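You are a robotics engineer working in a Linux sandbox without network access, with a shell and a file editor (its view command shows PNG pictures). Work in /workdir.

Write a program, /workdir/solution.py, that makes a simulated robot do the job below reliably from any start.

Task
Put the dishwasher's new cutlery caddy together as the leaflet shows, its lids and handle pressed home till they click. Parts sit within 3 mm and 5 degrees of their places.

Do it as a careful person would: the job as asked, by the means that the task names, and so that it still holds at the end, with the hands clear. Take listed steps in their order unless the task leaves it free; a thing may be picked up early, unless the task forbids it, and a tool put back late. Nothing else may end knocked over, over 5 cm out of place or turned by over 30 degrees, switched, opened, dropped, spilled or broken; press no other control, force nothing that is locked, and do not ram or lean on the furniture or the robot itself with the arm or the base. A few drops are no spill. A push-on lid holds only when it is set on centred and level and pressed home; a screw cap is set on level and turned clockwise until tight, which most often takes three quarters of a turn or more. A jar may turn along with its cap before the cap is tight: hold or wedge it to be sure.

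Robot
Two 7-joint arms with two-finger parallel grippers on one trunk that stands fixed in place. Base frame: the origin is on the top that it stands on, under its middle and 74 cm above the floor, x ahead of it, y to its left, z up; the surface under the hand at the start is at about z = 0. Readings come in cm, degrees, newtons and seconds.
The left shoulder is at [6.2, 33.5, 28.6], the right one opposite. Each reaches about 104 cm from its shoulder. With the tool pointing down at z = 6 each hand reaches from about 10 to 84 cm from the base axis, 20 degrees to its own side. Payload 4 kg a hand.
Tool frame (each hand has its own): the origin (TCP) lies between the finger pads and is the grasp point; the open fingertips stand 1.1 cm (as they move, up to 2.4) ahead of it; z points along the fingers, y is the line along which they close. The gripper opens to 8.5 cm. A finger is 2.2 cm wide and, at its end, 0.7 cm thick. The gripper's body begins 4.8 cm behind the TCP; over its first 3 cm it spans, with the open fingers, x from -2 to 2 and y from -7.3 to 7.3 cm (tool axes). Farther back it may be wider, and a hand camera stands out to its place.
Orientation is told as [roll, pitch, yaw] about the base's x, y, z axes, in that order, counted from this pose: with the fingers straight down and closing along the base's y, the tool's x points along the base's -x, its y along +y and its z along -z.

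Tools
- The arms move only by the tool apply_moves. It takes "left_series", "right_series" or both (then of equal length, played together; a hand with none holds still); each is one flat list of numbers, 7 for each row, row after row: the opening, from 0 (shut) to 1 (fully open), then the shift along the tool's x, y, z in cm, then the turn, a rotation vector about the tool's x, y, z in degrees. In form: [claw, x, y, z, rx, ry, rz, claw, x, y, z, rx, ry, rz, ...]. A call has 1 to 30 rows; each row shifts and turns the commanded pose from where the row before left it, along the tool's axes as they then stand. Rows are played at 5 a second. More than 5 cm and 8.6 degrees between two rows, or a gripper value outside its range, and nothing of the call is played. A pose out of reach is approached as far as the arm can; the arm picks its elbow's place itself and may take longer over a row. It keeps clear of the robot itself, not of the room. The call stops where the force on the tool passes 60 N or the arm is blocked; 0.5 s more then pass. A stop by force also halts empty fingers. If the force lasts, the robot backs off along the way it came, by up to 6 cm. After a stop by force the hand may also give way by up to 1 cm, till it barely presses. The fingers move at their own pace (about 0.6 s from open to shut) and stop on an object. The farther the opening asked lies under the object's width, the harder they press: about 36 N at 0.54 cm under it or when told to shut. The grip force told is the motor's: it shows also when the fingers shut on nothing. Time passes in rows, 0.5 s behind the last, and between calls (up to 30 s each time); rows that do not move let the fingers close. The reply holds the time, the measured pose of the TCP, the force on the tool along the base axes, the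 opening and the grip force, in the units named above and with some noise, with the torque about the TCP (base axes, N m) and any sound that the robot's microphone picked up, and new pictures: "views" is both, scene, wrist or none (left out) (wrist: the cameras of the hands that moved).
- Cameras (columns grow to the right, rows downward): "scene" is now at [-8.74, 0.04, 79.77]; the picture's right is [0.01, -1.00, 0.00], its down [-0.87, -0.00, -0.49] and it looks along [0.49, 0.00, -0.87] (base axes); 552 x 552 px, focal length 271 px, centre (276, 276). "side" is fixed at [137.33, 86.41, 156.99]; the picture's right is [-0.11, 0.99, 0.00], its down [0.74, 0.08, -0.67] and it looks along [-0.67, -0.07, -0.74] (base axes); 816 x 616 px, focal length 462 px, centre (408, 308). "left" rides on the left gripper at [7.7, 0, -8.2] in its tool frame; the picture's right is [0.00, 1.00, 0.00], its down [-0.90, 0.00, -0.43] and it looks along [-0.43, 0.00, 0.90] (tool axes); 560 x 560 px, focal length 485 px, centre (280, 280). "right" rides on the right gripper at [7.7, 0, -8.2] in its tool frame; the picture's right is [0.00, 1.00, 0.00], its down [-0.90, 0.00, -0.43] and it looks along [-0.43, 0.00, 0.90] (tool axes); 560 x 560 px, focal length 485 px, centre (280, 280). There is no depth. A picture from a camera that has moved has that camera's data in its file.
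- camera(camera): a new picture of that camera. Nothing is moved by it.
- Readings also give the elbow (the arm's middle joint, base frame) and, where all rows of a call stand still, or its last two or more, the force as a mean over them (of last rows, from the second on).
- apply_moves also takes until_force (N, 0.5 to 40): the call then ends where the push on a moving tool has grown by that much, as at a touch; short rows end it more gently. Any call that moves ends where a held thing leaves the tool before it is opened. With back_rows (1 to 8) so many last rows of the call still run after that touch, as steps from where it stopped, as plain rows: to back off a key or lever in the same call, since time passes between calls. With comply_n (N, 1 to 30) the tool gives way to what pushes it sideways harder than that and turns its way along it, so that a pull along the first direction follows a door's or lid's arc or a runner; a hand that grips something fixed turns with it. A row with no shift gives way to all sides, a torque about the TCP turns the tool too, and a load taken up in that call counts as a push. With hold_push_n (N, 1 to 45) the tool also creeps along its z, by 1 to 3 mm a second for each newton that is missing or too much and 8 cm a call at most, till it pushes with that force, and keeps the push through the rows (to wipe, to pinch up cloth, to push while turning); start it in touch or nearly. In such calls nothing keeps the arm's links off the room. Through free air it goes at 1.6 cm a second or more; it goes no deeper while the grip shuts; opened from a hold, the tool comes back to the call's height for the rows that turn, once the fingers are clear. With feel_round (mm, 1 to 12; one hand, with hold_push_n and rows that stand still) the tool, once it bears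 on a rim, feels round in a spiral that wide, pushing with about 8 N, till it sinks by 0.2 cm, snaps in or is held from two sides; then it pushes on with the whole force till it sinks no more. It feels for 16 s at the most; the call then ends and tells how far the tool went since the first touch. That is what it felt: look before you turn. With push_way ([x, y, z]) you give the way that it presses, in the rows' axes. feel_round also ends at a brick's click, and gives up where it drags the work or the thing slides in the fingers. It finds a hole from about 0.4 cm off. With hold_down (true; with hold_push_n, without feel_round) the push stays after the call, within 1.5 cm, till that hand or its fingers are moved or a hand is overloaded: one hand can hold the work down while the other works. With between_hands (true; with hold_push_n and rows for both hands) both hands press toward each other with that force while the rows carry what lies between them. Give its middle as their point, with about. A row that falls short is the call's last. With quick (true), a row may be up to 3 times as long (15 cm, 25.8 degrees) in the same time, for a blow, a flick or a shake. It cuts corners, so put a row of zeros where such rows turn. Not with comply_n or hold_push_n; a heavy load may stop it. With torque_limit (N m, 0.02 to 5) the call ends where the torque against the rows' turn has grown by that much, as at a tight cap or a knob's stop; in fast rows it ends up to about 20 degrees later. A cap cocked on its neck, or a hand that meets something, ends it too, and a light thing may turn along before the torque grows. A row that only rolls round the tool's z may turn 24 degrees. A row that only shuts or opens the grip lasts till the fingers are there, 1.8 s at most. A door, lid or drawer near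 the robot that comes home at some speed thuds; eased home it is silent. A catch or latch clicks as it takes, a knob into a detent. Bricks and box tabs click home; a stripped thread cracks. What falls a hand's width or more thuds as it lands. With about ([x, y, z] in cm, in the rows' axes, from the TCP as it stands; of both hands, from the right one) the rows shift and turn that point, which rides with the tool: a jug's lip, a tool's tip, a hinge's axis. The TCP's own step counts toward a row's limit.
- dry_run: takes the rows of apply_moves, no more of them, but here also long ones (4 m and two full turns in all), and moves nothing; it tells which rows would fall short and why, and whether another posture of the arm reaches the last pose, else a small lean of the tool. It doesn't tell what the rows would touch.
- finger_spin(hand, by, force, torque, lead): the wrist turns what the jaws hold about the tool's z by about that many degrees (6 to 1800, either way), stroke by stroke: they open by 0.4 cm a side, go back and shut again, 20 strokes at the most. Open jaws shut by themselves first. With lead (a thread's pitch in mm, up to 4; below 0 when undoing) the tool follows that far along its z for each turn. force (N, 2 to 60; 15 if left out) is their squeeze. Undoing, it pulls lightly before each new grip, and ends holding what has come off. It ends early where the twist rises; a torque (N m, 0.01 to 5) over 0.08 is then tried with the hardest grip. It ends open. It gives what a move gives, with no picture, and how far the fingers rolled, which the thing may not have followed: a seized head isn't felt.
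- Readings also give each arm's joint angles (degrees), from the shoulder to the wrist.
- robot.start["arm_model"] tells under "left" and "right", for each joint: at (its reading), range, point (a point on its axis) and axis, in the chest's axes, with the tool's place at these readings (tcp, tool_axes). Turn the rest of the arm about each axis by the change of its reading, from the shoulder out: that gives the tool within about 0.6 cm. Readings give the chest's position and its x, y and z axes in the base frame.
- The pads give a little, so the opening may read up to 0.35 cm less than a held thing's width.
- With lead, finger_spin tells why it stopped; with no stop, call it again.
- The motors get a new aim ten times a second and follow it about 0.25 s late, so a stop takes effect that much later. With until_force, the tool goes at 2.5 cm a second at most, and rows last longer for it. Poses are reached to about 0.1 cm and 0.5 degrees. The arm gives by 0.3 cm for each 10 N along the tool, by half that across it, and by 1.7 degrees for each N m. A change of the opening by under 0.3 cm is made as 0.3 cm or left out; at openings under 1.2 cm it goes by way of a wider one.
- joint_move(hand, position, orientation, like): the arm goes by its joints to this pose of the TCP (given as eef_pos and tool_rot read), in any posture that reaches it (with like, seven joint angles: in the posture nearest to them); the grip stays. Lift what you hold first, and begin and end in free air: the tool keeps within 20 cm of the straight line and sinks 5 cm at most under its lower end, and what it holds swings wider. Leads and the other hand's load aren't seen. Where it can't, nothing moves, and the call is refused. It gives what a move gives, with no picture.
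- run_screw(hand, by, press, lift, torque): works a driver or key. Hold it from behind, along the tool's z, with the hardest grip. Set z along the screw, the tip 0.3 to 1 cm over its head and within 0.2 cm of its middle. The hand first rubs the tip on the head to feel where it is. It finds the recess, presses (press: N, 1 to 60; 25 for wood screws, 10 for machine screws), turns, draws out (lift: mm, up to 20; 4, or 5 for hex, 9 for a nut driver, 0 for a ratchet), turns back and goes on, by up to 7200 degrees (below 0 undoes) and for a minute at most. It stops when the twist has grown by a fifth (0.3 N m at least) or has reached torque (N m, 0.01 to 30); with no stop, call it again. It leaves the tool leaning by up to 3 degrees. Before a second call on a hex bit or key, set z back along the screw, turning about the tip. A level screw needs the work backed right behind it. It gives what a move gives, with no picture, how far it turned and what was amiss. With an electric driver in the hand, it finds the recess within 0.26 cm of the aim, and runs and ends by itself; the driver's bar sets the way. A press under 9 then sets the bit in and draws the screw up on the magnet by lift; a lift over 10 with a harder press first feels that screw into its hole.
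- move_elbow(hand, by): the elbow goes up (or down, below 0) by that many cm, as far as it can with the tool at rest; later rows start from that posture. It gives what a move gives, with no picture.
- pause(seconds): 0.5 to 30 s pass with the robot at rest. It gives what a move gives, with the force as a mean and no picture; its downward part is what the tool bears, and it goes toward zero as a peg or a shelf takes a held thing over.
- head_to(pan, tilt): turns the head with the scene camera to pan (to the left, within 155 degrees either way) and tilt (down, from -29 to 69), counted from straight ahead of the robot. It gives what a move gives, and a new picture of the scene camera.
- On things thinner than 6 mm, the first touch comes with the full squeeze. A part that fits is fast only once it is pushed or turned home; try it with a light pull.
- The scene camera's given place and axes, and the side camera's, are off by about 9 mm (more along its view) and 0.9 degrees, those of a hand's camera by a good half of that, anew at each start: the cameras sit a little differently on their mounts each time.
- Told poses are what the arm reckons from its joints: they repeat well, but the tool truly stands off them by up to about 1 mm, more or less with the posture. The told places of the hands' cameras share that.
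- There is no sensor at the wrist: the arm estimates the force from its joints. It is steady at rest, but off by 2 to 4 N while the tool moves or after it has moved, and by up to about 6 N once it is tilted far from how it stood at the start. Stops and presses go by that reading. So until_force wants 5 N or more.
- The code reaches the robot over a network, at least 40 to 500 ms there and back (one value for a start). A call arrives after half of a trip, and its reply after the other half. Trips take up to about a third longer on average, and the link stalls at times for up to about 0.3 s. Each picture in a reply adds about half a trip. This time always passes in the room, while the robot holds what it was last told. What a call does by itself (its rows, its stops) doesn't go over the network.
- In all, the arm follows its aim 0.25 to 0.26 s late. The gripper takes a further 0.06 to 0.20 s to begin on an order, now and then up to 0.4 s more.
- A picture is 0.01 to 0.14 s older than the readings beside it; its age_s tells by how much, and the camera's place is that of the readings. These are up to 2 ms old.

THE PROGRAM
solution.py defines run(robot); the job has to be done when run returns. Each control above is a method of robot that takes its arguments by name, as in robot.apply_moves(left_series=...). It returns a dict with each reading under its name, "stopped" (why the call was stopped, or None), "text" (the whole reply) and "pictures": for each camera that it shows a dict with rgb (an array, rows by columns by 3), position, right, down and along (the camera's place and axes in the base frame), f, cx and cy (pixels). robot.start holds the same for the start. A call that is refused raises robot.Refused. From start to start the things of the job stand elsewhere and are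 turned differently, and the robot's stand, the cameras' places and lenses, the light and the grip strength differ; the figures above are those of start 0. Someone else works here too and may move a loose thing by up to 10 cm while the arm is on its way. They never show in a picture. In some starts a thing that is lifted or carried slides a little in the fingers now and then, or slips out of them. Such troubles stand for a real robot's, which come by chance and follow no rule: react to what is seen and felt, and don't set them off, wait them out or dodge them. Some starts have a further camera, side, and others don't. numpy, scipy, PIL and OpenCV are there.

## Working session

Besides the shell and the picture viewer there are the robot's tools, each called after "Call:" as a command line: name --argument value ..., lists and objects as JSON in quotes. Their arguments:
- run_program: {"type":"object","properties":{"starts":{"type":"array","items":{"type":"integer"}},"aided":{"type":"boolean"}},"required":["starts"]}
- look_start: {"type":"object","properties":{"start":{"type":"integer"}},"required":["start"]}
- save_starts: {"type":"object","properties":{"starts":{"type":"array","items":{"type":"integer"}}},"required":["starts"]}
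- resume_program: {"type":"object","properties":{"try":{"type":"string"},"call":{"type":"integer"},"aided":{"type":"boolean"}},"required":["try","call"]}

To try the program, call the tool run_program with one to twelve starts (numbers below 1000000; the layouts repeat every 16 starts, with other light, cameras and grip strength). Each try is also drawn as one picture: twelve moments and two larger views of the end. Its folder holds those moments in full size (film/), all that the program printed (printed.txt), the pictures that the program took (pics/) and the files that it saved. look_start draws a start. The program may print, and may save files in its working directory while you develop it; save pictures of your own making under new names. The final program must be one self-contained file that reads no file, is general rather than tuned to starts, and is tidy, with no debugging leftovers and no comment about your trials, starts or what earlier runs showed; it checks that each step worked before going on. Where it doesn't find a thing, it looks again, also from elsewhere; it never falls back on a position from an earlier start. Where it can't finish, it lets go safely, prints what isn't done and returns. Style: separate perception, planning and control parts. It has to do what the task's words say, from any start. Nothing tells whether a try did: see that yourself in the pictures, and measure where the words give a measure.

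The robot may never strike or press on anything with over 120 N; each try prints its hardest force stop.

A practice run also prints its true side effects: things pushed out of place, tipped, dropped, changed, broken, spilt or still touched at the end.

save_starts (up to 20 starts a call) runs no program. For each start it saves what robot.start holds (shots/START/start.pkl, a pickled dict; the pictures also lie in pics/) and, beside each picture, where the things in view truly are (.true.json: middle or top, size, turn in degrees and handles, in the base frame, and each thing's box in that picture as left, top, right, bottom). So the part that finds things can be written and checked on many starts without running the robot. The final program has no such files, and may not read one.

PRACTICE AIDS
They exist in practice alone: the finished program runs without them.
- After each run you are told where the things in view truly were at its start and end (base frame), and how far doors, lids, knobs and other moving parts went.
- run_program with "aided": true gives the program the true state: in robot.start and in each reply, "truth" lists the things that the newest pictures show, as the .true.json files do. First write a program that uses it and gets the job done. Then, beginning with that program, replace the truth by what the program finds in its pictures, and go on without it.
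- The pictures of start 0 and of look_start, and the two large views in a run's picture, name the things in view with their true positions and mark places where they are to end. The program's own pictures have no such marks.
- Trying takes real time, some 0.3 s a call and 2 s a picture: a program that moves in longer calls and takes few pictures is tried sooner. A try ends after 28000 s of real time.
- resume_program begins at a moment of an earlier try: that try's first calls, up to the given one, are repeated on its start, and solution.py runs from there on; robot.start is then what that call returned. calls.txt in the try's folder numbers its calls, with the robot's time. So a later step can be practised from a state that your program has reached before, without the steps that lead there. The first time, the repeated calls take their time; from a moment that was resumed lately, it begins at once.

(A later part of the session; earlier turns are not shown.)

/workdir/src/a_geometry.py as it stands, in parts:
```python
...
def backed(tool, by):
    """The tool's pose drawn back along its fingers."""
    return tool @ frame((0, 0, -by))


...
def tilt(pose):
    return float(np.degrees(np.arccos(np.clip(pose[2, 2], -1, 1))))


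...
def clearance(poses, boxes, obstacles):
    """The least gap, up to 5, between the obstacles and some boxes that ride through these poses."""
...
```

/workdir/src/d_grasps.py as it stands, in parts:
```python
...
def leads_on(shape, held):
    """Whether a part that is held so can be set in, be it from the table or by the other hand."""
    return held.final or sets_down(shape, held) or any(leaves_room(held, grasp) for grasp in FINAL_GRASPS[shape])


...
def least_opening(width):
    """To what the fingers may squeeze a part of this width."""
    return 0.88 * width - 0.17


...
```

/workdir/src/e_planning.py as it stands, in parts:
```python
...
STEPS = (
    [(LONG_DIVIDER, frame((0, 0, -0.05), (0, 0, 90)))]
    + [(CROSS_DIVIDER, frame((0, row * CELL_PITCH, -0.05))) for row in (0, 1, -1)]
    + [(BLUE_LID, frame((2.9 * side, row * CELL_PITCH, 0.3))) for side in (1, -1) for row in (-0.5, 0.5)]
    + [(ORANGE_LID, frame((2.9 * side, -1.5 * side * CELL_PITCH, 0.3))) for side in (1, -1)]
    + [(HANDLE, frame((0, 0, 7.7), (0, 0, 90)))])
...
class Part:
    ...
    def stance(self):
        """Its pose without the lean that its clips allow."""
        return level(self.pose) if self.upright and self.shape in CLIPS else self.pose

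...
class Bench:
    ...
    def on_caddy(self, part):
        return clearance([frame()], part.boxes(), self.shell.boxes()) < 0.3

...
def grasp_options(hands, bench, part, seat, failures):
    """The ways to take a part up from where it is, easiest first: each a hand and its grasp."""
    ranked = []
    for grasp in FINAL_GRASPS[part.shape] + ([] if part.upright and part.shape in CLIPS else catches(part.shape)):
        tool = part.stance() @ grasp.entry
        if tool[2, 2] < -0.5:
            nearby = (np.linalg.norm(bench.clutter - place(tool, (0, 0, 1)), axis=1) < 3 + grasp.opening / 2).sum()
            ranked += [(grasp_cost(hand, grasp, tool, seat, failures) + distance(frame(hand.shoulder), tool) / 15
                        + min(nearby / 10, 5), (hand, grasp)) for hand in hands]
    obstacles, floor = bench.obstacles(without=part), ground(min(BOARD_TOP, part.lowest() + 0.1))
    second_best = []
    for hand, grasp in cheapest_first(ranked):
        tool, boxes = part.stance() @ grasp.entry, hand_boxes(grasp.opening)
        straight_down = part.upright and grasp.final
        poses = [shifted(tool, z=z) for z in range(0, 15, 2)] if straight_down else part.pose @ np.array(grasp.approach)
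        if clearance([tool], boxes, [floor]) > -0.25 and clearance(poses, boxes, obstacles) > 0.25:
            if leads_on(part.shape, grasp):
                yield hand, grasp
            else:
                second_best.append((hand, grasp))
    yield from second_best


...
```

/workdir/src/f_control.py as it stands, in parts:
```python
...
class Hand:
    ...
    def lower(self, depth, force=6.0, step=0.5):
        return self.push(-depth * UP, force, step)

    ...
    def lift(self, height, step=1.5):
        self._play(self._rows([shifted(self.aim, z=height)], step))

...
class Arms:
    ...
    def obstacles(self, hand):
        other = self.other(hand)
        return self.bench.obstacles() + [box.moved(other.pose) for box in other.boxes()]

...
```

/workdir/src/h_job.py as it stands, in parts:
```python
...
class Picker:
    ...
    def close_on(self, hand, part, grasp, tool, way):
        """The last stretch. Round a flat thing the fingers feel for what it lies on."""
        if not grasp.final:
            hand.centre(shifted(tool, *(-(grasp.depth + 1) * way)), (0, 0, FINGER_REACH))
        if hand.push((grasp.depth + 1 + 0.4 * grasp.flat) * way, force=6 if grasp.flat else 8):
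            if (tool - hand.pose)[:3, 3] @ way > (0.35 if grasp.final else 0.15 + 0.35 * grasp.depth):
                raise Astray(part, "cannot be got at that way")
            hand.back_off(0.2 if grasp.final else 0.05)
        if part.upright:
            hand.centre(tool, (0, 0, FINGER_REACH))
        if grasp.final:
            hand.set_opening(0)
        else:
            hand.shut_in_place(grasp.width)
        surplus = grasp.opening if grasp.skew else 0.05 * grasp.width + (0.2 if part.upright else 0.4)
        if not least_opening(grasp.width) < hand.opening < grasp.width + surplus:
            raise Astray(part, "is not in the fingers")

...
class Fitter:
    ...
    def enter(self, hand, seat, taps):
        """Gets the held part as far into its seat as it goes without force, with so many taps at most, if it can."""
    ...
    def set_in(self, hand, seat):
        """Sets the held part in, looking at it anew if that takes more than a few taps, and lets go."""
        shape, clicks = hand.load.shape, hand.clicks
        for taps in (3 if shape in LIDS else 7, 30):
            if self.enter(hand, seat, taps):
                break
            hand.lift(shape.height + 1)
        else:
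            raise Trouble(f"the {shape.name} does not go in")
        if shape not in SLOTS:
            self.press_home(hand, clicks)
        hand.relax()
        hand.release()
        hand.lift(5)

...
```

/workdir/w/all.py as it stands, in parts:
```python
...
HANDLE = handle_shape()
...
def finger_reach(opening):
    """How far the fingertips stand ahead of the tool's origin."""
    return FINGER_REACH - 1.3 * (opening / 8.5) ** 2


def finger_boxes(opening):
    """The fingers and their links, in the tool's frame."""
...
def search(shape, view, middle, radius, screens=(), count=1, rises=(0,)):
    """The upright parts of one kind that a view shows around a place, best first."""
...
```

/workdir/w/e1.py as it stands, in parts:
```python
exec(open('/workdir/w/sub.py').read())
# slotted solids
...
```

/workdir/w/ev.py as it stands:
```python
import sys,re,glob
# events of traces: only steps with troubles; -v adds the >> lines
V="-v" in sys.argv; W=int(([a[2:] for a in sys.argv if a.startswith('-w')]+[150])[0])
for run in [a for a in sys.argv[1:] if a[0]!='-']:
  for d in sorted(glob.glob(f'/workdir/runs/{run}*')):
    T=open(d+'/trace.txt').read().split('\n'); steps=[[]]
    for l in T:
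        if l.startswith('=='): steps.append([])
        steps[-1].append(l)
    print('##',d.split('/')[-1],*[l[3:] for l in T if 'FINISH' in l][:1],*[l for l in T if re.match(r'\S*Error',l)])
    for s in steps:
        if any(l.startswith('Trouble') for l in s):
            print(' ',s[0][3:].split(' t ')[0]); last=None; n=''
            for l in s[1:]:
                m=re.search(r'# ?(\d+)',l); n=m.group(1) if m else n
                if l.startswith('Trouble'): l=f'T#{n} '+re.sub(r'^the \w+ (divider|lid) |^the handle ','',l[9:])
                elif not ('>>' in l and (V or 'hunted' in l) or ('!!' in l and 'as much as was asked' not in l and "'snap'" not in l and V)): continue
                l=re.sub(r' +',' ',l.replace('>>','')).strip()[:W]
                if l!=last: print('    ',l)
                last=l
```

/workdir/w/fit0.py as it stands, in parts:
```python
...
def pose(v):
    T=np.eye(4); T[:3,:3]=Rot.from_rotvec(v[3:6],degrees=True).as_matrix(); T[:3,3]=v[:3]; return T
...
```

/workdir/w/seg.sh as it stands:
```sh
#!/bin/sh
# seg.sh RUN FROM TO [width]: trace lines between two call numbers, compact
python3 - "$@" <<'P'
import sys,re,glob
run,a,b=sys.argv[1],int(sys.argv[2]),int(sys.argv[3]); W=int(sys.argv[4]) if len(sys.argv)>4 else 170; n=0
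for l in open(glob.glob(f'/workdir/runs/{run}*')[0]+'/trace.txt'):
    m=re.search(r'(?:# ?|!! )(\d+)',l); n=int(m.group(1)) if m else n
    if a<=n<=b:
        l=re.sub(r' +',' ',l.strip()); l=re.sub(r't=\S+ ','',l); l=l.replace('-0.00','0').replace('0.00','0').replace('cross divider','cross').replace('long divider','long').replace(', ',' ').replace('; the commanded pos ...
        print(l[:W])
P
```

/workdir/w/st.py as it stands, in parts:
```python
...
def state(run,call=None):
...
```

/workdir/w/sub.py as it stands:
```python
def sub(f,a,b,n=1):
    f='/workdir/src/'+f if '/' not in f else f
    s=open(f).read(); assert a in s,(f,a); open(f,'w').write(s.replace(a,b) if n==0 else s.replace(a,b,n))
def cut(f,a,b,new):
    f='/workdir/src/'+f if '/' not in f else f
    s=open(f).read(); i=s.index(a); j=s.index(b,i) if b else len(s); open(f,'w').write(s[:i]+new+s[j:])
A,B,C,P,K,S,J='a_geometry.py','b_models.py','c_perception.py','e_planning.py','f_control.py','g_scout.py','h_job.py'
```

```bash
cd /workdir; export OMP_NUM_THREADS=1; python3 w/ev.py 046_start12 046_start11 046_start0 046_start13 | cut -c1-150
```

```text
## 046_start12
  cross divider [0.00 5.90 -0.05] # 92
     T#100 slipped out of the fingers
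     hunted # 129 fallen mid[35.96 4.41 10.43] h4 t90 | true [36.0, 4.3, 10.5] yaw 59.0 tilt 90
  blue lid [-2.90 -2.95 0.30] # 267
     T#275 slipped out of the fingers
     hunted # 304 fallen mid[32.81 2.94 9.90] h-91 t179 | true [32.8, 2.9, 10.0] yaw -1.0 tilt 180
     T#444 cannot be passed to the other hand
     T#445 slipped out of the fingers
     T#483 the caddy could not be measured
     T#521 the caddy could not be measured
     T#558 the caddy could not be measured
     T#595 the caddy could not be measured
## 046_start11
  blue lid [2.90 2.95 0.30] # 172
     T#178 has moved
     hunted # 184 upright mid[26.18 26.64 1.94] h75 t5 | true [26.0, 26.8, 2.0] yaw -15.0 tilt 0
  handle [0.00 0.00 7.70] # 306
     T#381 does not go in
     T#495 the right arm did not get to its goal (out of reach)
## 046_start0 FINISH 11 of 11
  cross divider [0.00 0.00 -0.05] # 70
     T#79 slipped out of the fingers
     T#106 lies otherwise than it seemed
  cross divider [0.00 -5.90 -0.05] # 204
     T#211 slipped out of the fingers
     hunted # 220 upright mid[26.72 -38.16 5.35] h0 t2 | true [26.7, -38.1, 5.3] yaw -90.0 tilt 2
  blue lid [2.90 -2.95 0.30] # 242
     T#255 slipped out of the fingers
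     hunted # 285 fallen mid[39.76 8.65 11.48] h-9 t1 | true [39.8, 8.7, 11.5] yaw 81.0 tilt 0
  blue lid [2.90 2.95 0.30] # 318
     T#327 slipped out of the fingers
     hunted # 350 fallen mid[48.13 8.45 1.78] h-17 t152 | true [48.1, 8.4, 1.9] yaw -108.0 tilt 152
  blue lid [-2.90 -2.95 0.30] # 369
     T#378 slipped out of the fingers
     hunted # 438 fallen mid[31.95 3.07 9.03] h82 t133 | true [32.0, 3.1, 9.1] yaw 0.0 tilt 134
     T#510 the caddy has moved
  blue lid [-2.90 2.95 0.30] # 542
     T#561 cannot be got at that way
     hunted # 589 fallen mid[48.09 8.44 1.84] h-17 t152 | true [48.1, 8.4, 1.9] yaw -108.0 tilt 152
     T#611 cannot be got at that way
     hunted # 637 fallen mid[48.14 8.37 1.95] h72 t149 | true [48.1, 8.4, 1.9] yaw -108.0 tilt 152
     T#648 lies otherwise than it seemed
     T#669 cannot be got at that way
     hunted # 695 fallen mid[48.10 8.42 1.86] h163 t152 | true [48.1, 8.4, 1.9] yaw -108.0 tilt 152
     T#754 has moved
  orange lid [2.90 -8.85 0.30] # 810
     T#823 slipped out of the fingers
     hunted # 851 fallen mid[32.29 -9.22 11.59] h-143 t3 | true [32.3, -9.2, 11.6] yaw -53.0 tilt 3
  handle [0.00 0.00 7.70] # 899
     T#907 slipped out of the fingers
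     hunted # 916 upright mid[44.13 -17.37 5.86] h-90 t1 | true [44.2, -17.3, 5.9] yaw -90.0 tilt 0
     T#918 is not where it was
     hunted # 925 upright mid[44.23 -17.37 5.87] h-90 t0 | true [44.2, -17.3, 5.9] yaw -90.0 tilt 0
     T#927 is not where it was
     hunted # 934 upright mid[44.21 -17.37 5.86] h-90 t0 | true [44.2, -17.3, 5.9] yaw -90.0 tilt 0
     T#936 is not where it was
     hunted # 963 fallen mid[44.19 -17.35 5.79] h-90 t0 | true [44.2, -17.3, 5.9] yaw -90.0 tilt 0
## 046_start13 FINISH 11 of 11
  cross divider [0.00 5.90 -0.05] # 91
     T#98 slipped out of the fingers
     hunted # 124 fallen mid[35.88 -9.89 10.38] h-1 t90 | true [35.9, -9.9, 10.5] yaw -87.0 tilt 90
  blue lid [2.90 -2.95 0.30] # 234
     T#244 slipped out of the fingers
     hunted # 275 fallen mid[38.74 -11.19 11.32] h-0 t9 | true [38.8, -11.2, 11.3] yaw -90.0 tilt 9
  blue lid [2.90 2.95 0.30] # 304
     T#310 has moved
     hunted # 316 upright mid[33.75 20.90 1.85] h-72 t0 | true [33.8, 20.9, 2.0] yaw -162.0 tilt 0
  blue lid [-2.90 -2.95 0.30] # 336
     T#346 slipped out of the fingers
     hunted # 375 fallen mid[32.75 -7.29 10.03] h178 t150 | true [32.8, -7.3, 10.2] yaw 96.0 tilt 149
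     T#401 is not in the fingers
     hunted # 425 fallen mid[33.47 -6.07 10.06] h169 t178 | true [33.5, -6.0, 10.2] yaw 80.0 tilt 177
  blue lid [-2.90 2.95 0.30] # 495
     T#506 slipped out of the fingers
     hunted # 537 upright mid[17.86 30.11 1.48] h-17 t9 | true [18.1, 30.1, 1.6] yaw -108.0 tilt 9
     T#549 slipped out of the fingers
     hunted # 575 fallen mid[36.86 9.12 1.79] h11 t152 | true [36.9, 9.1, 1.9] yaw 102.0 tilt 152
  handle [0.00 0.00 7.70] # 708
     T#716 slipped out of the fingers
     hunted # 744 fallen mid[38.43 -12.02 8.21] h62 t3 | true [38.4, -12.1, 8.3] yaw 62.0 tilt 3
     T#873 cannot be passed to the other hand
```

```bash
cd /workdir; export OMP_NUM_THREADS=1; w/seg.sh 046_start12 296 450 200 | grep -v fit_nearby | head -40; echo; w/seg.sh 046_start11 306 560 180 | grep -v -E "fit_nearby|push\(\[0 0 -[0-9.]+\],6\) HIT" | head -60
```

```text
>> #304 locate[study] of 550 0.72/550 mid[32.81 2.94 9.90] h-91 t179 | true [32.8 2.9 10.0] yaw -1.0 tilt 180
>> hunted # 304 fallen mid[32.81 2.94 9.90] h-91 t179 | true [32.8 2.9 10.0] yaw -1.0 tilt 180
-- work # 304
?? dry 307 l 24 row 17 18 19 20 21 22 (row 17: joint 6 at its end (1 is at the shoulder); short by 2.3 cm and 2.0 degrees
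>> #321 locate[study] of 448 0.71/440 mid[32.81 2.92 9.85] h-91 t177 | true [32.8 2.9 10.0] yaw -1.0 tilt 180
>> #323 take right grasp[0.0 -1.1 -1.1] z[0.0 -0.7 0.7] w5.7 d1.4 sk0 at[34 3 11] dir[0.7 -0.0 -0.7]
#324 fit[take] blue lid 0.73/847 d[0.01 -0.04 -0.01 1.78 -0.01 -0.02] at[32.86 2.91 10.21]
#324 fit[take] blue lid 0.82/312 d[0.01 0 0 0 0 0] at[32.86 2.90 10.21]
#328 centre err[0 0.06] rot[0.3 -0.4 0.0] r [32.63 2.94 12.99] rot[-0.8 43.4 178.6] F[-0.2 -3.5 -0.9] o=7.49
#329 push([1.61 -0.02 -1.78],8) free r [34.31 2.92 11.09] rot[-0.7 43.4 178.7] F[-0.5 -2.2 -1.9] o=7.49
#334 opening(0.0) r [34.07 2.96 11.37] rot[-0.6 43.9 178.9] F[-1.6 -2.5 -1.2] o=6.19
>> #334 taken o=6.19 mid[32.86 2.91 9.86] h-91 t179 | true [32.8 2.8 10.0] yaw -1.0 tilt 180
#335 push([0 0 5.00],20) free r [34.07 2.90 16.38] rot[-1.0 43.7 178.6] F[0.1 -2.5 -6.7] o=6.19 | true [32.8 2.8 15.0] yaw -1.0 tilt 179 rel [-1.87 0.13 0.11]
!! 337 663.5 None {'heard': 'thud'}
>> #349 locate[study] of 0 none
>> #359 locate[study] of 0 none
untwist right [-57.0 46.5 -34.7 126.9 -49.8 77.6 -22.9]
>> #377 locate[study] of 4 none
>> #388 locate[study] of 4 none
>> #404 locate[study] of 1 none
>> #414 locate[study] of 0 none
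>> #430 locate[study] of 0 none
>> #440 locate[study] of 0 none
#444 lift(9.5) r [32.98 -20.02 30.09] rot[-78.2 -88.4 171.2] F[-1.6 -3.2 -6.7] o=6.19 | true [32.9 -16.6 26.8] yaw -177.0 tilt 129 rel [3.27 -0.01 3.44]
untwist right [-56.6 45.8 -34.1 126.9 -50.3 77.9 -22.6]
Trouble: the blue lid cannot be passed to the other hand
-- review # 445
!! 448 926.6 None {'the right upper arm leant on something up to 14 N': '' 'heard': 'pop pop thud thud thud'}
Trouble: the blue lid slipped out of the fingers
-- review # 448
#450 lift(3.0) r [40.99 -24.90 30.06] rot[0.2 -0.1 -180.0] F[1.5 -2.4 -1.1] o=0.0
untwist right [11.8 8.1 -1.4 98.9 0.4 73.1 -13.4]

#306 refine shell 0.89/326 at[36.26 -10.13 10.41] h0.3 t0.0
#306 fit[seated] orange lid 0.97/166 d[-0.02 0.06 -0.14 -0.14 -0.04 0.23] at[33.30 -1.24 10.57]
== handle [0 0 7.70] # 306 t 650.2 real 1307
-- work # 306
#311 refine handle 0.71/184 at[44.95 -36.22 10.99] h-89.9 t1.0
#311 take right grasp[0.0 0.0 -0.5] z[0.0 -0.0 -1.0] w1.6 d2.9 sk0.0 FINAL at[45 -36 10] dir[0.0 -0.0 -1.0]
#312 fit[take] handle 0.70/282 d[-0.02 0.02 0.02 0.28 -0.22 0.08] at[44.97 -36.20 11.01]
#312 fit[take] handle 0.90/98 d[0 0.01 -0.01 0 0 0.01] at[44.97 -36.20 11.00]
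#314 push([0 0 -3.90],8) free r [44.74 -36.15 10.44] rot[0.2 0.1 89.9] F[2.8 1.3 1.5] o=3.97
#315 centre err[-0.01 -0.01] rot[-0.1 0.1 0.3] r [44.96 -36.20 10.43] rot[0.1 0.1 89.9] F[2.3 2.1 0.5] o=3.97
#316 opening(0.0) r [44.95 -36.20 10.43] rot[0.1 0.1 89.9] F[2.5 2.2 0.4] o=1.55
#317 lift(4.0) r [44.98 -36.12 14.43] rot[0.1 0.1 89.9] F[4.1 2.9 -0.3] o=1.61 | true [45.0 -36.0 8.8] yaw -90.0 tilt 1 rel [-0.13 -0.03 5.63]
#319 fit[hover] shell 0.97/105 d[-0.08 0 0 0 0 -0.23] at[36.17 -10.13 10.41]
#319 hover r [36.06 -10.11 23.04] rot[-0.4 0.0 -89.8] F[3.3 2.4 -1.7] o=1.61 | true [36.0 -10.0 16.3] yaw 90.0 tilt 1 rel [0.11 -0.01 6.74]
grip [0 0 -0.58 0 -0.10 0] [15.3 17.0 -27.8 103.9 8.6 61.5 44.0] goal [36.17 -10.13 17.53]
>> not entered # 334
#335 lift(11.2) r [36.06 -10.04 30.94] rot[-0.1 0.1 -89.7] F[3.8 3.1 -3.1] o=1.61 | true [36.1 -9.9 24.2] yaw 90.0 tilt 0 rel [0.13 0.05 6.74]
#337 fit[hover] shell 0.98/109 d[-0.06 0 -0.02 0 0 0.15] at[36.11 -10.13 10.39]
#337 hover r [36.16 -10.11 23.01] rot[0.3 0.3 -89.7] F[3.2 2.6 -1.2] o=1.61 | true [36.2 -10.0 16.3] yaw 90.0 tilt 1 rel [0.08 0.01 6.71]
grip [0 0 -0.58 0 -0.10 0] [15.2 16.6 -27.7 104.4 8.7 60.7 44.2] goal [36.11 -10.13 17.51]
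#339 push([0 0 -1.41],6) free r [36.07 -10.13 21.55] rot[0.2 0.3 -89.7] F[2.9 2.9 -0.4] o=1.61 | true [36.1 -10.0 14.9] yaw 90.0 tilt 0 rel [0.10 0.01 6.65]
#339 centre err[-0.01 0.03] rot[-0.2 0.2 -0.1] r [36.07 -10.13 21.55] rot[0.2 0.3 -89.7] F[2.9 2.9 -0.4] o=1.61 | true [36.1 -10.0 14.9] yaw 90.0 tilt 0 rel [0.10 0.01 6.65]
>> not entered # 380
#381 lift(11.2) r [35.91 -9.46 31.31] rot[-0.1 0.3 -89.9] F[2.0 2.0 -0.3] o=1.61 | true [36.0 -9.3 24.2] yaw 90.0 tilt 1 rel [0.12 0.11 7.11]
Trouble: the handle does not go in
-- review # 381
#387 refine shell 0.97/298 at[36.12 -9.47 10.43] h0.5 t0.0
?? dry 393 l 4 row 2 3 (row 2: joint 4 at its end (1 is at the shoulder); short by 0.9 cm and 0.0 degrees; another posture o
>> #398 locate[study] of 1767 0.89/740 mid[40.81 -34.98 19.87] h0 t1 | true [40.8 -34.9 19.9] yaw 0.0 tilt 1
>> grip checked grasp[-0.1 -0.0 2.0] z[0.0 -0.0 -1.0] w1.6 d2.9 sk0.0
-- work # 398
?? dry 404 l 17 row 1 2 3 4 5 6 7 8 9 (row 1: joint 6 at its end (1 is at the shoulder); short by 9.6 cm and 0.0 degre
>> #437 locate[study] of 1285 0.85/776 mid[37.49 17.95 19.35] h34 t50 | true [37.4 18.0 19.3] yaw 33.0 tilt 50
>> #439 take left grasp[4.6 1.5 -0.6] z[-0.7 -0.7 0.0] w1.2 d1.4 sk0 at[42 18 24] dir[-0.3 -0.7 -0.6]
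#440 fit[take] handle 0.73/497 d[-0.03 0.01 -0.02 -0.22 0 -0.04] at[39.25 14.51 22.65]
#440 fit[take] handle 0.55/139 d[0.01 -0.02 0.01 0 0.01 0] at[39.27 14.50 22.64]
#444 centre err[0.07 0.06] rot[0.1 -0.2 -0.0] l [42.85 19.88 25.62] rot[46.5 -26.4 -177.7] F[1.1 3.5 3.6] o=3.04
#445 push([-0.65 -1.77 -1.49],8) free l [42.16 18.07 24.11] rot[46.5 -26.4 -177.7] F[1.9 2.6 3.4] o=3.04
#450 opening(0.0) l [42.12 18.27 24.21] rot[46.6 -26.4 -177.8] F[-0.4 3.5 2.5] o=1.4
>> #450 taken o=1.4 mid[37.47 17.95 19.33] h34 t49 | true [37.4 17.9 19.4] yaw 33.0 tilt 50
#451 opening(4.0) r [39.73 12.95 23.83] rot[-49.9 8.0 -147.3] F[1.8 3.3 0.0] o=4.0
?? dry 457 r 16 row 1 2 3 (row 1: joint 6 at its end (1 is at the shoulder); short by 0.4 cm and 1.0 degrees; another postur
>> #491 locate[study] of 1021 0.82/538 mid[29.95 19.50 21.16] h66 t51 | true [30.0 19.6 21.1] yaw 65.0 tilt 50
?? dry 492 r 14 row 6 7 8 9 10 11 12 13 (row 6: joint 6 at its end (1 is at the shoulder); short by 1.0 cm and 15.0 deg
#495 >> eased r [16.00 18.11 42.75] rot[0.1 -20.1 18.6] F[4.5 -0.3 -0.7] o=4.0
?? dry 503 r 23 row 1 2 3 4 5 6 7 8 9 10 (row 1: joint 6 at its end (1 is at the shoulder); short by 8.0 cm and 0.0 d
!! 518 1009.4 None {'right hand out of reach approached as far as the arm can': 'row 4 (row 4: joint 6 at its end (1 is at the shoulder); short by 0.7 cm and 0.0 degrees)'}
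Trouble: the right arm did not get to its goal (out of reach)
-- review # 519
#525 refine shell 0.95/292 at[36.04 -9.57 10.38] h0.2 t0.0
-- work # 525
?? dry 530 r 23 row 1 2 3 4 5 6 7 8 9 10 (row 1: joint 6 at its end (1 is at the shoulder); short by 8.1 cm and 0.0 d
?? dry 554 r 16 row 1 2 (row 1: joint 6 at its end (1 is at the shoulder); short by 0.7 cm and 0.0 degrees; another posture o
```

```bash
cd /workdir; export OMP_NUM_THREADS=1; w/seg.sh 046_start11 319 380 170 | grep -E "push" | sed -E 's/rot\[[^]]*\]//; s/o=[0-9.]+ //' | head -32; echo; python3 - <<'EOF'
import glob,re
# slides of held parts between lift and hover (true rel z), over all aided traces
import collections
res=collections.defaultdict(list)
for f in sorted(glob.glob('/workdir/runs/0[2-4]*/trace.txt')):
    kind=None; z0=None
    for l in open(f):
        m=re.match(r'== (\w+ ?\w*) ?\[',l)
        if m: kind=m.group(1).strip(); z0=None
        r=re.search(r'rel \[(\S+) (\S+) (\S+)\]',l)
        if 'lift(4.0)' in l and r: z0=float(r.group(3)); first=True
        if ' hover ' in l and r and z0 is not None: res[kind].append((round(float(r.group(3))-z0,2),f.split('/')[3])); z0=None
for k,v in res.items():
    print(k,len(v),[x for x in v if abs(x[0])>.25])
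EOF
```

```text
#321 push([0 0 -1.36],6) HIT r [35.97 -10.03 22.09]  F[2.0 1.5 -2.2] | true [35.9 -9.9 15.4] yaw 90.0 tilt 1 rel [0.16 -0.04 6.69]
#322 push([0 0 -5.56],6) HIT r [36.04 -10.07 22.01]  F[1.2 1.4 -1.8] | true [36.0 -9.9 15.3] yaw 90.0 tilt 1 rel [0.18 -0.01 6.71]
#324 push([0 0 -5.73],6) HIT r [35.86 -10.16 22.11]  F[1.5 1.7 -0.8] | true [35.9 -10.0 15.4] yaw 90.0 tilt 0 rel [0.21 0.07 6.71]
#326 push([0 0 -5.83],6) HIT r [36.03 -10 22.05]  F[1.6 0.0 -0.5] | true [36.0 -9.9 15.4] yaw 90.0 tilt 0 rel [0.13 -0.02 6.65]
#328 push([0 0 -5.77],6) HIT r [35.94 -10.25 21.98]  F[3.7 0.4 2.0] | true [36.0 -10.1 15.3] yaw 91.0 tilt 1 rel [0.13 0.06 6.68]
#330 push([0 0 -5.70],6) HIT r [36.00 -9.72 22.12]  F[2.8 0.6 -0.6] | true [36.0 -9.6 15.4] yaw 90.0 tilt 0 rel [0.17 0.03 6.72]
#332 push([0 0 -5.84],6) HIT r [35.98 -10.52 22.11]  F[3.3 2.6 0.2] | true [35.9 -10.4 15.4] yaw 90.0 tilt 1 rel [0.16 -0.02 6.71]
#334 push([0 0 -5.83],6) HIT r [36.09 -10.04 19.73]  F[2.7 1.0 1.8] | true [36.1 -9.9 13.0] yaw 90.0 tilt 0 rel [0.15 0.05 6.73]
#339 push([0 0 -1.41],6) free r [36.07 -10.13 21.55]  F[2.9 2.9 -0.4] | true [36.1 -10.0 14.9] yaw 90.0 tilt 0 rel [0.10 0.01 6.65]
#340 push([0 0 -5.11],6) HIT r [36.13 -10.09 20.12]  F[4.8 0.7 1.5] | true [36.1 -9.9 13.0] yaw 90.0 tilt 0 rel [0.14 -0.06 7.12]
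#342 push([0 0 -3.86],6) HIT r [36.07 -10.26 20.12]  F[2.9 1.4 2.6] | true [36.1 -10.1 13.0] yaw 90.0 tilt 0 rel [0.15 0.06 7.12]
#344 push([0 0 -3.86],6) HIT r [36.14 -10.11 20.19]  F[1.7 -0.1 2.2] | true [36.1 -10.0 13.1] yaw 90.0 tilt 1 rel [0.15 0.01 7.09]
#346 push([0 0 -3.93],6) HIT r [36.17 -10.31 20.12]  F[4.0 2.2 1.0] | true [36.2 -10.1 13.0] yaw 90.0 tilt 0 rel [0.19 0 7.12]
#348 push([0 0 -3.86],6) HIT r [36.11 -9.97 20.22]  F[3.3 1.1 0.3] | true [36.1 -9.9 13.1] yaw 90.0 tilt 1 rel [0.12 -0.03 7.12]
#350 push([0 0 -3.96],6) HIT r [36.12 -10.30 20.21]  F[4.1 4.3 1.1] | true [36.1 -10.1 13.1] yaw 90.0 tilt 1 rel [0.10 0 7.11]
#352 push([0 0 -3.95],6) HIT r [36.29 -10.38 20.20]  F[1.1 2.9 0.7] | true [36.2 -10.2 13.1] yaw 90.0 tilt 1 rel [0.19 -0.10 7.10]
#354 push([0 0 -3.94],6) HIT r [35.94 -10.15 20.11]  F[3.4 0.2 0.8] | true [36.0 -10.0 13.0] yaw 90.0 tilt 0 rel [0.14 0.03 7.11]
#356 push([0 0 -3.85],6) HIT r [36.01 -9.63 20.18]  F[3.3 1.1 0.9] | true [36.0 -9.5 13.1] yaw 90.0 tilt 1 rel [0.16 0.02 7.08]
#358 push([0 0 -3.92],6) HIT r [36.35 -10.15 20.28]  F[2.1 4.1 1.4] | true [36.3 -9.9 13.2] yaw 90.0 tilt 1 rel [0.15 -0.05 7.08]
#360 push([0 0 -4.02],6) HIT r [35.95 -10.38 20.13]  F[1.8 2.0 0.1] | true [36.0 -10.2 13.0] yaw 90.0 tilt 0 rel [0.22 0.08 7.13]
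#362 push([0 0 -3.87],6) HIT r [36.21 -9.97 20.15]  F[0.9 0.3 -0.1] | true [36.2 -9.8 13.0] yaw 90.0 tilt 0 rel [0.17 -0.05 7.15]
#364 push([0 0 -3.89],6) HIT r [36.10 -9.95 20.13]  F[1.7 1.9 0.3] | true [36.1 -9.8 13.0] yaw 90.0 tilt 0 rel [0.11 -0.01 7.13]
#366 push([0 0 -3.87],6) HIT r [36.20 -10.43 20.19]  F[1.9 3.6 0.6] | true [36.2 -10.2 13.1] yaw 90.0 tilt 1 rel [0.16 0.07 7.09]
#368 push([0 0 -3.93],6) HIT r [36.08 -10.51 20.13]  F[0.3 2.7 2.3] | true [36.1 -10.3 13.0] yaw 90.0 tilt 0 rel [0.20 0.02 7.13]
#370 push([0 0 -3.87],6) HIT r [36.20 -9.97 20.18]  F[-0.1 -0.6 4.9] | true [36.2 -9.8 13.1] yaw 90.0 tilt 0 rel [0.21 0 7.08]
#372 push([0 0 -3.92],6) HIT r [35.94 -9.67 20.22]  F[3.1 1.9 1.9] | true [36.0 -9.6 13.1] yaw 90.0 tilt 1 rel [0.08 0.03 7.12]
#374 push([0 0 -3.96],6) HIT r [36.29 -10.53 20.18]  F[-0.5 3.7 0.3] | true [36.3 -10.3 13.1] yaw 90.0 tilt 0 rel [0.19 0.05 7.08]
#376 push([0 0 -3.92],6) HIT r [36.03 -10.70 20.19]  F[2.4 1.9 0.6] | true [36.1 -10.5 13.1] yaw 90.0 tilt 0 rel [0.15 0.04 7.09]
#378 push([0 0 -3.93],6) HIT r [36.20 -9.77 20.22]  F[2.4 -0.7 2.0] | true [36.2 -9.7 13.1] yaw 90.0 tilt 1 rel [0.12 0.03 7.12]
#380 push([0 0 -3.96],6) HIT r [36.03 -9.53 20.13]  F[2.9 1.9 0.8] | true [36.0 -9.4 13.0] yaw 90.0 tilt 0 rel [0.09 -0.01 7.13]

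long divider 73 [(0.28, '029_start35'), (0.54, '041_start2'), (0.3, '046_start8')]
cross divider 190 [(0.3, '023_start31'), (0.59, '024_start5'), (0.62, '030_start35'), (0.39, '036_start44'), (-0.6, '037_start50'), (0.43, '041_start7'), (0.47, '041_start9'), (-0.35, '046_start12'), (-0.37, '046_start13')]
blue lid 211 [(0.4, '023_start31'), (0.58, '034_start36'), (0.68, '034_start39'), (0.32, '036_start46'), (0.62, '037_start50'), (0.4, '037_start53'), (0.41, '041_start2'), (0.62, '041_start4'), (-0.29, '041_start4'), (0.42, '046_start0'), (0.7, '046_start0'), (0.28, '046_start11'), (-0.41, '046_start15')]
orange lid 93 [(0.48, '034_start33'), (0.52, '034_start36'), (0.6, '038_start61'), (0.37, '041_start2'), (0.97, '046_start13')]
handle 46 [(0.37, '036_start46'), (1.11, '046_start11'), (-0.58, '046_start13'), (0.27, '046_start8')]
```

```bash
cd /workdir; export OMP_NUM_THREADS=1; cat > w/t23.py <<'EOF'
# for all saved states with a fallen part: the first grasps, and the clearance of the shut fingers
exec(open('/workdir/w/st.py').read())
import re
seen=set()
for d in sorted(glob.glob('/workdir/runs/0[34]*')):
    run=os.path.basename(d)
    if not os.path.exists(d+'/trace.txt'): continue
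    for c in re.findall(r'hunted # (\d+) fallen',open(d+'/trace.txt').read()):
        if not os.path.exists(d+f'/state{c}.pkl'): continue
        try: L,hands,b,st=state(run,int(c))
        except Exception as e: continue
        P=[p for p in b.loose if not p.upright]
        if not P: continue
        p=P[-1]
        if not b.on_caddy(p): continue
        seat=b.shell.pose@STEPS[len(b.fitted)][1]; obs=b.obstacles(without=p); out=[]
        for h,g in itertools.islice(grasp_options(hands,b,p,seat,[]),4):
            tool=p.stance()@g.entry; shut=backed(tool,finger_reach(g.width)-finger_reach(g.opening))
            out.append('w%.1f d%.1f s%d%s %.2f'%(g.width,g.depth,g.skew,'F'*g.final,clearance([shut],finger_boxes(g.width),obs)))
        print(run,c,p.shape.name[:5],'t%d'%tilt(p.pose),'z%.1f'%p.pose[2,3],' | '.join(out),flush=True)
EOF
timeout 570 python3 w/t23.py
```

```text
030_start4 102 long  t89 z4.7 
031_start27 34 cross t0 z14.7 w0.4 d3.4 s0F 1.21 | w0.4 d3.4 s0F 1.29 | w0.4 d3.4 s0F 1.27 | w0.4 d3.4 s0F 1.32
036_start42 74 long  t63 z10.1 w0.4 d1.4 s22 -0.07 | w0.4 d1.4 s22 3.13 | w0.4 d1.4 s22 1.00 | w0.4 d1.4 s-22 0.28
036_start42 134 long  t75 z8.1 w0.4 d1.4 s44 0.33 | w0.4 d1.4 s44 -0.50 | w0.4 d1.4 s-44 -0.50 | w0.4 d1.4 s-44 0.32
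037_start54 122 cross t90 z10.5 w5.9 d0.3 s0 -0.06 | w5.9 d0.3 s0 -0.06 | w5.9 d0.3 s0 -0.02 | w5.9 d0.3 s0 -0.02
041_start10 261 blue  t5 z11.3 w0.5 d1.3 s0F 1.26 | w0.5 d1.3 s0F 1.41 | w0.5 d1.3 s0F 1.26 | w0.5 d1.3 s0F 1.26
041_start2 530 handl t0 z11.9 w1.6 d1.4 s0 0.44 | w1.6 d1.4 s0 2.44 | w1.5 d2.6 s0 2.19 | w0.7 d1.4 s22 2.56
041_start4 283 blue  t6 z11.0 w0.5 d1.3 s0F 1.33 | w0.5 d1.3 s0F 1.33 | w0.5 d1.3 s0F 1.35 | w0.5 d1.3 s0F 1.33
041_start5 138 cross t26 z16.7 w0.4 d3.4 s0F 3.16 | w0.4 d3.4 s0F 3.08 | w0.4 d3.4 s0F 3.19 | w0.4 d3.4 s0F 3.11
041_start6 176 blue  t0 z11.1 w0.5 d1.3 s0F 1.20 | w0.5 d1.3 s0F 1.20 | w0.5 d1.3 s0F 1.21 | w0.5 d1.3 s0F 1.30
041_start6 295 blue  t0 z11.1 w0.5 d1.3 s0F 1.20 | w0.5 d1.3 s0F 1.20 | w0.5 d1.3 s0F 1.20 | w0.5 d1.3 s0F 1.20
041_start7 189 blue  t0 z11.2 w0.5 d1.3 s0F 1.15 | w0.5 d1.3 s0F 1.17 | w0.5 d1.3 s0F 1.15 | w0.5 d1.3 s0F 1.15
041_start7 323 orang t3 z11.4 w0.5 d1.3 s0F 1.40 | w0.5 d1.3 s0F 1.41 | w0.5 d1.3 s0F 1.50 | w0.5 d1.3 s0F 1.40
041_start9 200 blue  t0 z1.6 w3.1 d1.3 s0F 0.53 | w3.1 d1.3 s0F 0.53 | w3.1 d1.3 s0F 0.96 | w3.1 d1.3 s0F 0.96
041_start9 525 handl t0 z13.3 w1.6 d1.4 s0 1.02 | w1.6 d1.4 s0 1.02 | w1.6 d1.4 s0 1.17 | w1.6 d1.4 s0 1.02
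042_start4 23 orang t16 z12.0 w0.5 d1.3 s0F 0.51 | w0.5 d1.3 s0F 0.51 | w0.5 d1.3 s0F 0.51 | w0.5 d1.3 s0F 0.51
043_start5 23 blue  t12 z11.0 w0.5 d1.3 s0F 0.73 | w0.5 d1.3 s0F 0.74 | w0.5 d1.3 s0F 0.95 | w0.5 d1.3 s0F 0.74
046_start0 285 blue  t0 z11.1 w0.5 d1.3 s0F 1.14 | w0.5 d1.3 s0F 1.13 | w0.5 d1.3 s0F 1.41 | w0.5 d1.3 s0F 1.13
046_start0 438 blue  t133 z9.3 w0.8 d1.4 s-44 -0.18 | w0.8 d1.4 s44 -0.06 | w0.8 d1.4 s-44 -0.06 | w0.8 d1.4 s-44 0.01
046_start0 851 orang t3 z11.2 w0.5 d1.3 s0F 1.48 | w0.5 d1.3 s0F 1.17 | w0.5 d1.3 s0F 1.76 | w0.5 d1.3 s0F 1.17
046_start12 129 cross t90 z10.4 w5.9 d0.3 s0 0.01 | w5.9 d0.3 s0 0.01 | w5.9 d0.3 s0 0.01 | w5.9 d0.3 s0 0.03
046_start12 304 blue  t179 z10.3 w5.7 d0.7 s0 -0.37 | w5.7 d0.7 s0 -0.37 | w5.7 d1.4 s0 -0.42 | w5.7 d1.4 s0 -0.42
046_start13 124 cross t89 z10.4 w5.9 d0.3 s0 -0.05 | w5.9 d0.3 s0 -0.05 | w5.9 d0.3 s0 -0.00 | w5.9 d0.3 s0 -0.05
046_start13 275 blue  t9 z11.0 w0.5 d1.3 s0F 1.20 | w0.5 d1.3 s0F 1.21 | w0.5 d1.3 s0F 1.20 | w0.5 d1.3 s0F 1.20
046_start13 375 blue  t150 z10.3 w0.8 d1.4 s-44 -0.09 | w0.8 d1.4 s44 -0.63 | w0.8 d1.4 s-44 0.90 | w0.8 d1.4 s44 0.90
046_start13 425 blue  t178 z10.4 w5.8 d0.7 s0 -0.27 | w5.8 d0.7 s0 -0.27 | w5.8 d0.7 s0 -0.26 | w5.8 d0.7 s0 -0.26
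046_start14 113 cross t90 z10.6 w0.4 d1.4 s44 0.80 | w0.4 d1.4 s44 0.98 | w0.4 d1.4 s44 1.16 | w0.4 d1.4 s44 0.51
046_start14 292 blue  t0 z11.3 w0.5 d1.3 s0F 1.18 | w0.5 d1.3 s0F 1.17 | w0.5 d1.3 s0F 1.48 | w0.5 d1.3 s0F 1.17
046_start14 417 orang t0 z11.3 w0.5 d1.3 s0F 1.14 | w0.5 d1.3 s0F 1.18 | w0.5 d1.3 s0F 1.14 | w0.5 d1.3 s0F 1.14
046_start14 484 orang t21 z11.2 w0.5 d1.3 s0F 1.15 | w0.5 d1.3 s0F 1.16 | w0.5 d1.3 s0F 1.16 | w0.5 d1.3 s0F 1.16
046_start14 556 handl t90 z2.7 w0.7 d1.4 s0 2.94 | w0.7 d1.4 s0 2.74 | w0.7 d0.7 s0 2.95 | w0.7 d0.7 s0 3.02
046_start15 184 blue  t8 z11.0 w0.5 d1.3 s0F 1.18 | w0.5 d1.3 s0F 1.19 | w0.5 d1.3 s0F 1.18 | w0.5 d1.3 s0F 1.18
046_start15 277 blue  t4 z11.2 w0.5 d1.3 s0F 1.14 | w0.5 d1.3 s0F 1.14 | w0.5 d1.3 s0F 1.24 | w0.5 d1.3 s0F 1.14
046_start3 208 blue  t0 z11.1 w0.5 d1.3 s0F 1.19 | w0.5 d1.3 s0F 1.19 | w0.5 d1.3 s0F 1.19 | w0.5 d1.3 s0F 1.46
046_start3 322 blue  t179 z10.3 w0.8 d1.4 s44 -0.04 | w0.8 d1.4 s44 -0.41 | w0.8 d1.4 s-44 -0.04 | w0.8 d1.4 s-44 -0.41
046_start3 478 orang t9 z11.0 w0.5 d1.3 s0F 1.10 | w0.5 d1.3 s0F 1.13 | w0.5 d1.3 s0F 1.27 | w0.5 d1.3 s0F 1.10
046_start3 542 handl t13 z12.9 w1.6 d1.4 s0 0.62 | w1.6 d1.4 s0 0.36 | w1.6 d1.4 s0 1.14 | w1.6 d1.4 s0 0.67
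046_start8 318 blue  t2 z11.3 w0.5 d1.3 s0F 1.30 | w0.5 d1.3 s0F 1.30 | w0.5 d1.3 s0F 1.42 | w0.5 d1.3 s0F 1.30
046_start8 388 blue  t0 z11.1 w0.5 d1.3 s0F 1.22 | w0.5 d1.3 s0F 1.22 | w0.5 d1.3 s0F 1.22 | w0.5 d1.3 s0F 1.22
046_start8 562 handl t28 z11.0 w1.6 d1.4 s0 1.11 | w1.6 d1.4 s0 1.11 | w1.6 d1.4 s0 1.15 | w1.6 d1.4 s0 1.15
```

```bash
cd /workdir; python3 - <<'EOF'
import glob,re,collections
res=collections.defaultdict(list)
for f in sorted(glob.glob('/workdir/runs/0[2-4]*/trace.txt')):
    g=None
    for l in open(f):
        m=re.match(r'== (\w+)',l)
        if m: kind=m.group(1)
        m=re.search(r'>> #\d+ take \w+ .* w(\S+) d(\S+) sk(\S+)',l)
        if m: g=(kind,float(m.group(1)),abs(float(m.group(3))))
        m=re.search(r'taken o=(\S+)',l)
        if m and g: res[g].append(float(m.group(1))); g=None
for k in sorted(res): print(k,sorted(res[k]) if len(res[k])<14 else (len(res[k]),min(res[k]),max(res[k])))
EOF
w/seg.sh 046_start13 425 470 150 | grep -E "take|opening|push" | head; w/seg.sh 046_start0 438 520 170 | grep -v fit_nearby | grep -E "take|opening|push|Trouble|hover|held" | head -24
```

```text
('blue', 0.5, 0.0) (25, 0.47, 0.49)
('blue', 0.8, 22.0) [0.99]
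('blue', 0.8, 44.0) [0.87, 0.99, 0.99]
('blue', 3.1, 0.0) [2.92, 2.95, 2.97, 3.2, 3.2, 3.21]
('blue', 5.7, 0.0) [5.16, 5.28, 6.19]
('blue', 5.8, 0.0) [5.76]
('cross', 0.4, 0.0) (19, 0.38, 0.41)
('cross', 0.4, 22.0) [0.7, 0.82, 0.94]
('cross', 0.4, 44.0) [0.88, 1.2, 1.85, 1.87]
('cross', 5.9, 0.0) [5.77, 5.79, 5.95, 5.95, 5.95, 6.0, 6.03, 6.09]
('handle', 0.7, 0.0) [0.8, 0.8]
('handle', 1.2, 0.0) [1.39, 1.4, 1.4]
('handle', 1.6, 0.0) (14, 1.55, 1.65)
('long', 0.4, 0.0) [0.41]
('long', 0.4, 44.0) [1.39]
('orange', 0.5, 0.0) [0.47, 0.48, 0.48, 0.48, 0.49, 0.49]
('orange', 0.8, 22.0) [0.99, 1.01]
('orange', 3.1, 0.0) [3.19, 3.21]
>> #438 take right grasp[-1.2 0.0 -1.6] z[0.7 0.0 0.7] w5.8 d0.7 sk0 at[34 -6 12] dir[-0.7 0.1 -0.7]
#439 fit[take] blue lid 0.65/507 d[0.04 -0.03 0.11 -0.06 0.26 -0.20] at[33.41 -6.08 10.28]
#439 fit[take] blue lid 0.66/13 d[-0.01 0 0 0 0 0] at[33.41 -6.08 10.28]
#442 push([-1.15 0.23 -1.23],8) free r [34.20 -6.30 11.85] rot[-1.6 -44.1 170.7] F[-0.7 -6.4 -1.2] o=7.65
#449 opening(0.0) r [34.71 -6.42 12.36] rot[-1.4 -44.2 170.6] F[-4.1 -5.7 -1.6] o=5.76
>> #449 taken o=5.76 mid[33.41 -6.08 9.93] h170 t179 | true [33.6 -6.2 10.2] yaw 79.0 tilt 177
#450 push([0 0 5.00],20) free r [34.67 -6.30 17.37] rot[-1.5 -44.2 170.7] F[-2.1 -2.3 -2.8] o=5.76 | true [33.5 -6.1 15.3] yaw 79.0 tilt 177 rel [0.59
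>> #465 take left grasp[-0.4 -0.0 2.8] z[0.2 0.0 -1.0] w0.5 d1.3 sk0.0 FINAL at[24 -18 24] dir[-0.3 -0.6 -0.7]
#466 fit[take] blue lid 0.73/869 d[-0.01 -0.03 0.09 -1.18 0.21 0.10] at[23.50 -19.61 22.42]
#466 fit[take] blue lid 0.70/266 d[0.01 -0.02 -0.01 0 0 0] at[23.51 -19.61 22.40]
>> #453 take left grasp[1.5 -3.6 -0.4] z[-0.7 0.7 0.0] w0.8 d1.4 sk44 at[31 4 12] dir[-0.2 -0.4 -0.9]
#454 fit[take] blue lid 0.63/709 d[0 -0.02 -0.04 0.16 0.06 0.15] at[32.21 2.97 9.20]
#454 fit[take] blue lid 0.58/226 d[-0.02 0 0.01 0 0 0] at[32.20 2.95 9.19]
#459 push([-0.48 -0.86 -2.19],8) free l [31.10 3.75 12.59] rot[4.7 -24.0 -130.4] F[-0.1 -1.4 0.2] o=4.28
#467 opening(0.0) l [31.23 3.77 12.88] rot[4.9 -24.0 -130.6] F[1.9 -2.0 -0.3] o=0.99
>> #467 taken o=0.99 mid[31.96 3.04 8.96] h82 t133 | true [31.4 3.2 8.2] yaw -19.0 tilt 112
#468 push([0 0 5.00],20) free l [31.29 3.80 17.93] rot[4.8 -24.0 -130.7] F[-1.3 0.0 -2.4] o=0.99 | true [31.4 3.3 13.3] yaw -18.0 tilt 110 rel [1.60 0.04 4.37]
>> #499 take right grasp[0.0 -0.2 2.5] z[-0.0 0.1 -1.0] w3.1 d1.3 sk0.0 FINAL at[24 18 24] dir[0.5 0.2 -0.9]
#500 fit[take] blue lid 0.67/789 d[-0.08 -0.03 0.06 0.18 0.17 0.24] at[25.22 18.49 22.19]
#500 fit[take] blue lid 0.70/240 d[0 0.02 -0.02 0 0 0] at[25.22 18.49 22.16]
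#502 push([1.09 0.50 -1.96],8) free r [23.81 17.78 24.42] rot[15.5 27.8 -125.2] F[-0.7 1.0 -1.2] o=4.62
#503 opening(0.0) r [23.80 17.79 24.41] rot[15.5 27.8 -125.2] F[-0.7 1.1 -0.9] o=3.2
>> #503 taken o=3.2 mid[25.03 18.39 22.47] h137 t37 | true [25.0 18.4 22.4] yaw -124.0 tilt 36
#504 opening(4.3) l [27.05 22.47 23.69] rot[-79.1 -22.5 -10.8] F[-2.0 -1.8 0.6] o=4.25
#510 held blue lid 0.68/72 d[0.02 0 -0.11 1.20 -0.03 -0.16]
#510 fit[hover] shell 0.33/97 d[-0.01 0.35 -0.05 0.01 0 0.11] at[35.98 0.31 10.21]
Trouble: the caddy has moved
```

```bash
cd /workdir; export OMP_NUM_THREADS=1; cat > /tmp/e.py <<'EOF'
exec(open('/workdir/w/sub.py').read())
sub(P,'''            if leads_on(part.shape, grasp):
                yield hand, grasp''','''            shut = backed(tool, finger_reach(grasp.width) - finger_reach(grasp.opening))
            if clearance([shut], finger_boxes(grasp.width), obstacles) > -0.12 and leads_on(part.shape, grasp):
                yield hand, grasp''')
sub(J,'''        surplus = grasp.opening if grasp.skew else 0.05 * grasp.width + (0.2 if part.upright else 0.4)
        if not least_opening(grasp.width) < hand.opening < grasp.width + surplus:
''','''        if not least_opening(grasp.width) < hand.opening < (grasp.opening if grasp.skew else grasp.width + 0.26):
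''')
sub(J,'''            if self.enter(hand, seat, taps):
                break
            hand.lift(shape.height + 1)
''','''            if self.enter(hand, seat, taps):
                break
            if shape is HANDLE and hand.lower(4, 25, step=0.15) and hand.clicks > clicks:
                break       # it was in after all, and had only slid down in the fingers
            hand.lift(shape.height + 1)
''')
EOF
python3 /tmp/e.py; sed -i 's/for d in sorted(glob.glob(.\/workdir\/runs\/0\[34\]\*.)):/for d in sorted(sum((glob.glob("\/workdir\/runs\/"+a) for a in sys.argv[1:]),[])):/' w/t23.py; python3 w/t23.py 046_start12 046_start13 046_start3 046_start0 036_start42| grep -v "F 1"; ls runs/046_start11/*.pkl | tr '\n' ' '
```

```text
036_start42 74 long  t63 z10.1 w0.4 d1.4 s22 -0.07 | w0.4 d1.4 s22 3.13 | w0.4 d1.4 s22 1.00 | w0.4 d1.4 s-22 0.28
036_start42 134 long  t75 z8.1 w0.4 d1.4 s44 0.33 | w0.4 d1.4 s-44 0.32 | w0.4 d1.4 s44 0.32 | w0.4 d1.4 s-44 0.65
046_start0 438 blue  t133 z9.3 w0.8 d1.4 s44 -0.06 | w0.8 d1.4 s-44 -0.06 | w0.8 d1.4 s-44 0.01 | w0.8 d1.4 s-44 0.03
046_start12 129 cross t90 z10.4 w5.9 d0.3 s0 0.01 | w5.9 d0.3 s0 0.01 | w5.9 d0.3 s0 0.01 | w5.9 d0.3 s0 0.03
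046_start12 304 blue  t179 z10.3 w5.7 d0.7 s0 0.16 | w5.7 d0.7 s0 0.16 | w5.7 d0.7 s0 0.16 | w5.7 d0.7 s0 0.16
046_start13 124 cross t89 z10.4 w5.9 d0.3 s0 -0.05 | w5.9 d0.3 s0 -0.05 | w5.9 d0.3 s0 -0.00 | w5.9 d0.3 s0 -0.05
046_start13 375 blue  t150 z10.3 w0.8 d1.4 s-44 -0.09 | w0.8 d1.4 s-44 0.90 | w0.8 d1.4 s44 0.90 | w0.8 d1.4 s-44 0.90
046_start13 425 blue  t178 z10.4 w5.8 d0.7 s0 -0.06 | w5.8 d0.7 s0 -0.06 | w5.8 d0.7 s0 -0.06 | w5.8 d0.7 s0 -0.06
046_start3 322 blue  t179 z10.3 w0.8 d1.4 s44 -0.04 | w0.8 d1.4 s-44 -0.04 | w0.8 d1.4 s-44 -0.02 | w0.8 d1.4 s44 -0.41
046_start3 542 handl t13 z12.9 w1.6 d1.4 s0 0.62 | w1.6 d1.4 s0 0.36 | w1.6 d1.4 s0 1.14 | w1.6 d1.4 s0 0.67
runs/046_start11/log.pkl runs/046_start11/state109.pkl runs/046_start11/state131.pkl runs/046_start11/state153.pkl runs/046_start11/state172.pkl runs/046_start11/state179.pkl runs/046_start11/state184.pkl runs/046_start11/state207.pkl runs/046_start11/state231.pkl runs/046_start11/state262.pkl runs/046_start11/state287.pkl runs/046_start11/state306.pkl runs/046_start11/state381.pkl runs/046_start11/state398.pkl runs/046_start11/state519.pkl runs/046_start11/state525.pkl runs/046_start11/state57.pkl runs/046_start11/state77.pkl 
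```

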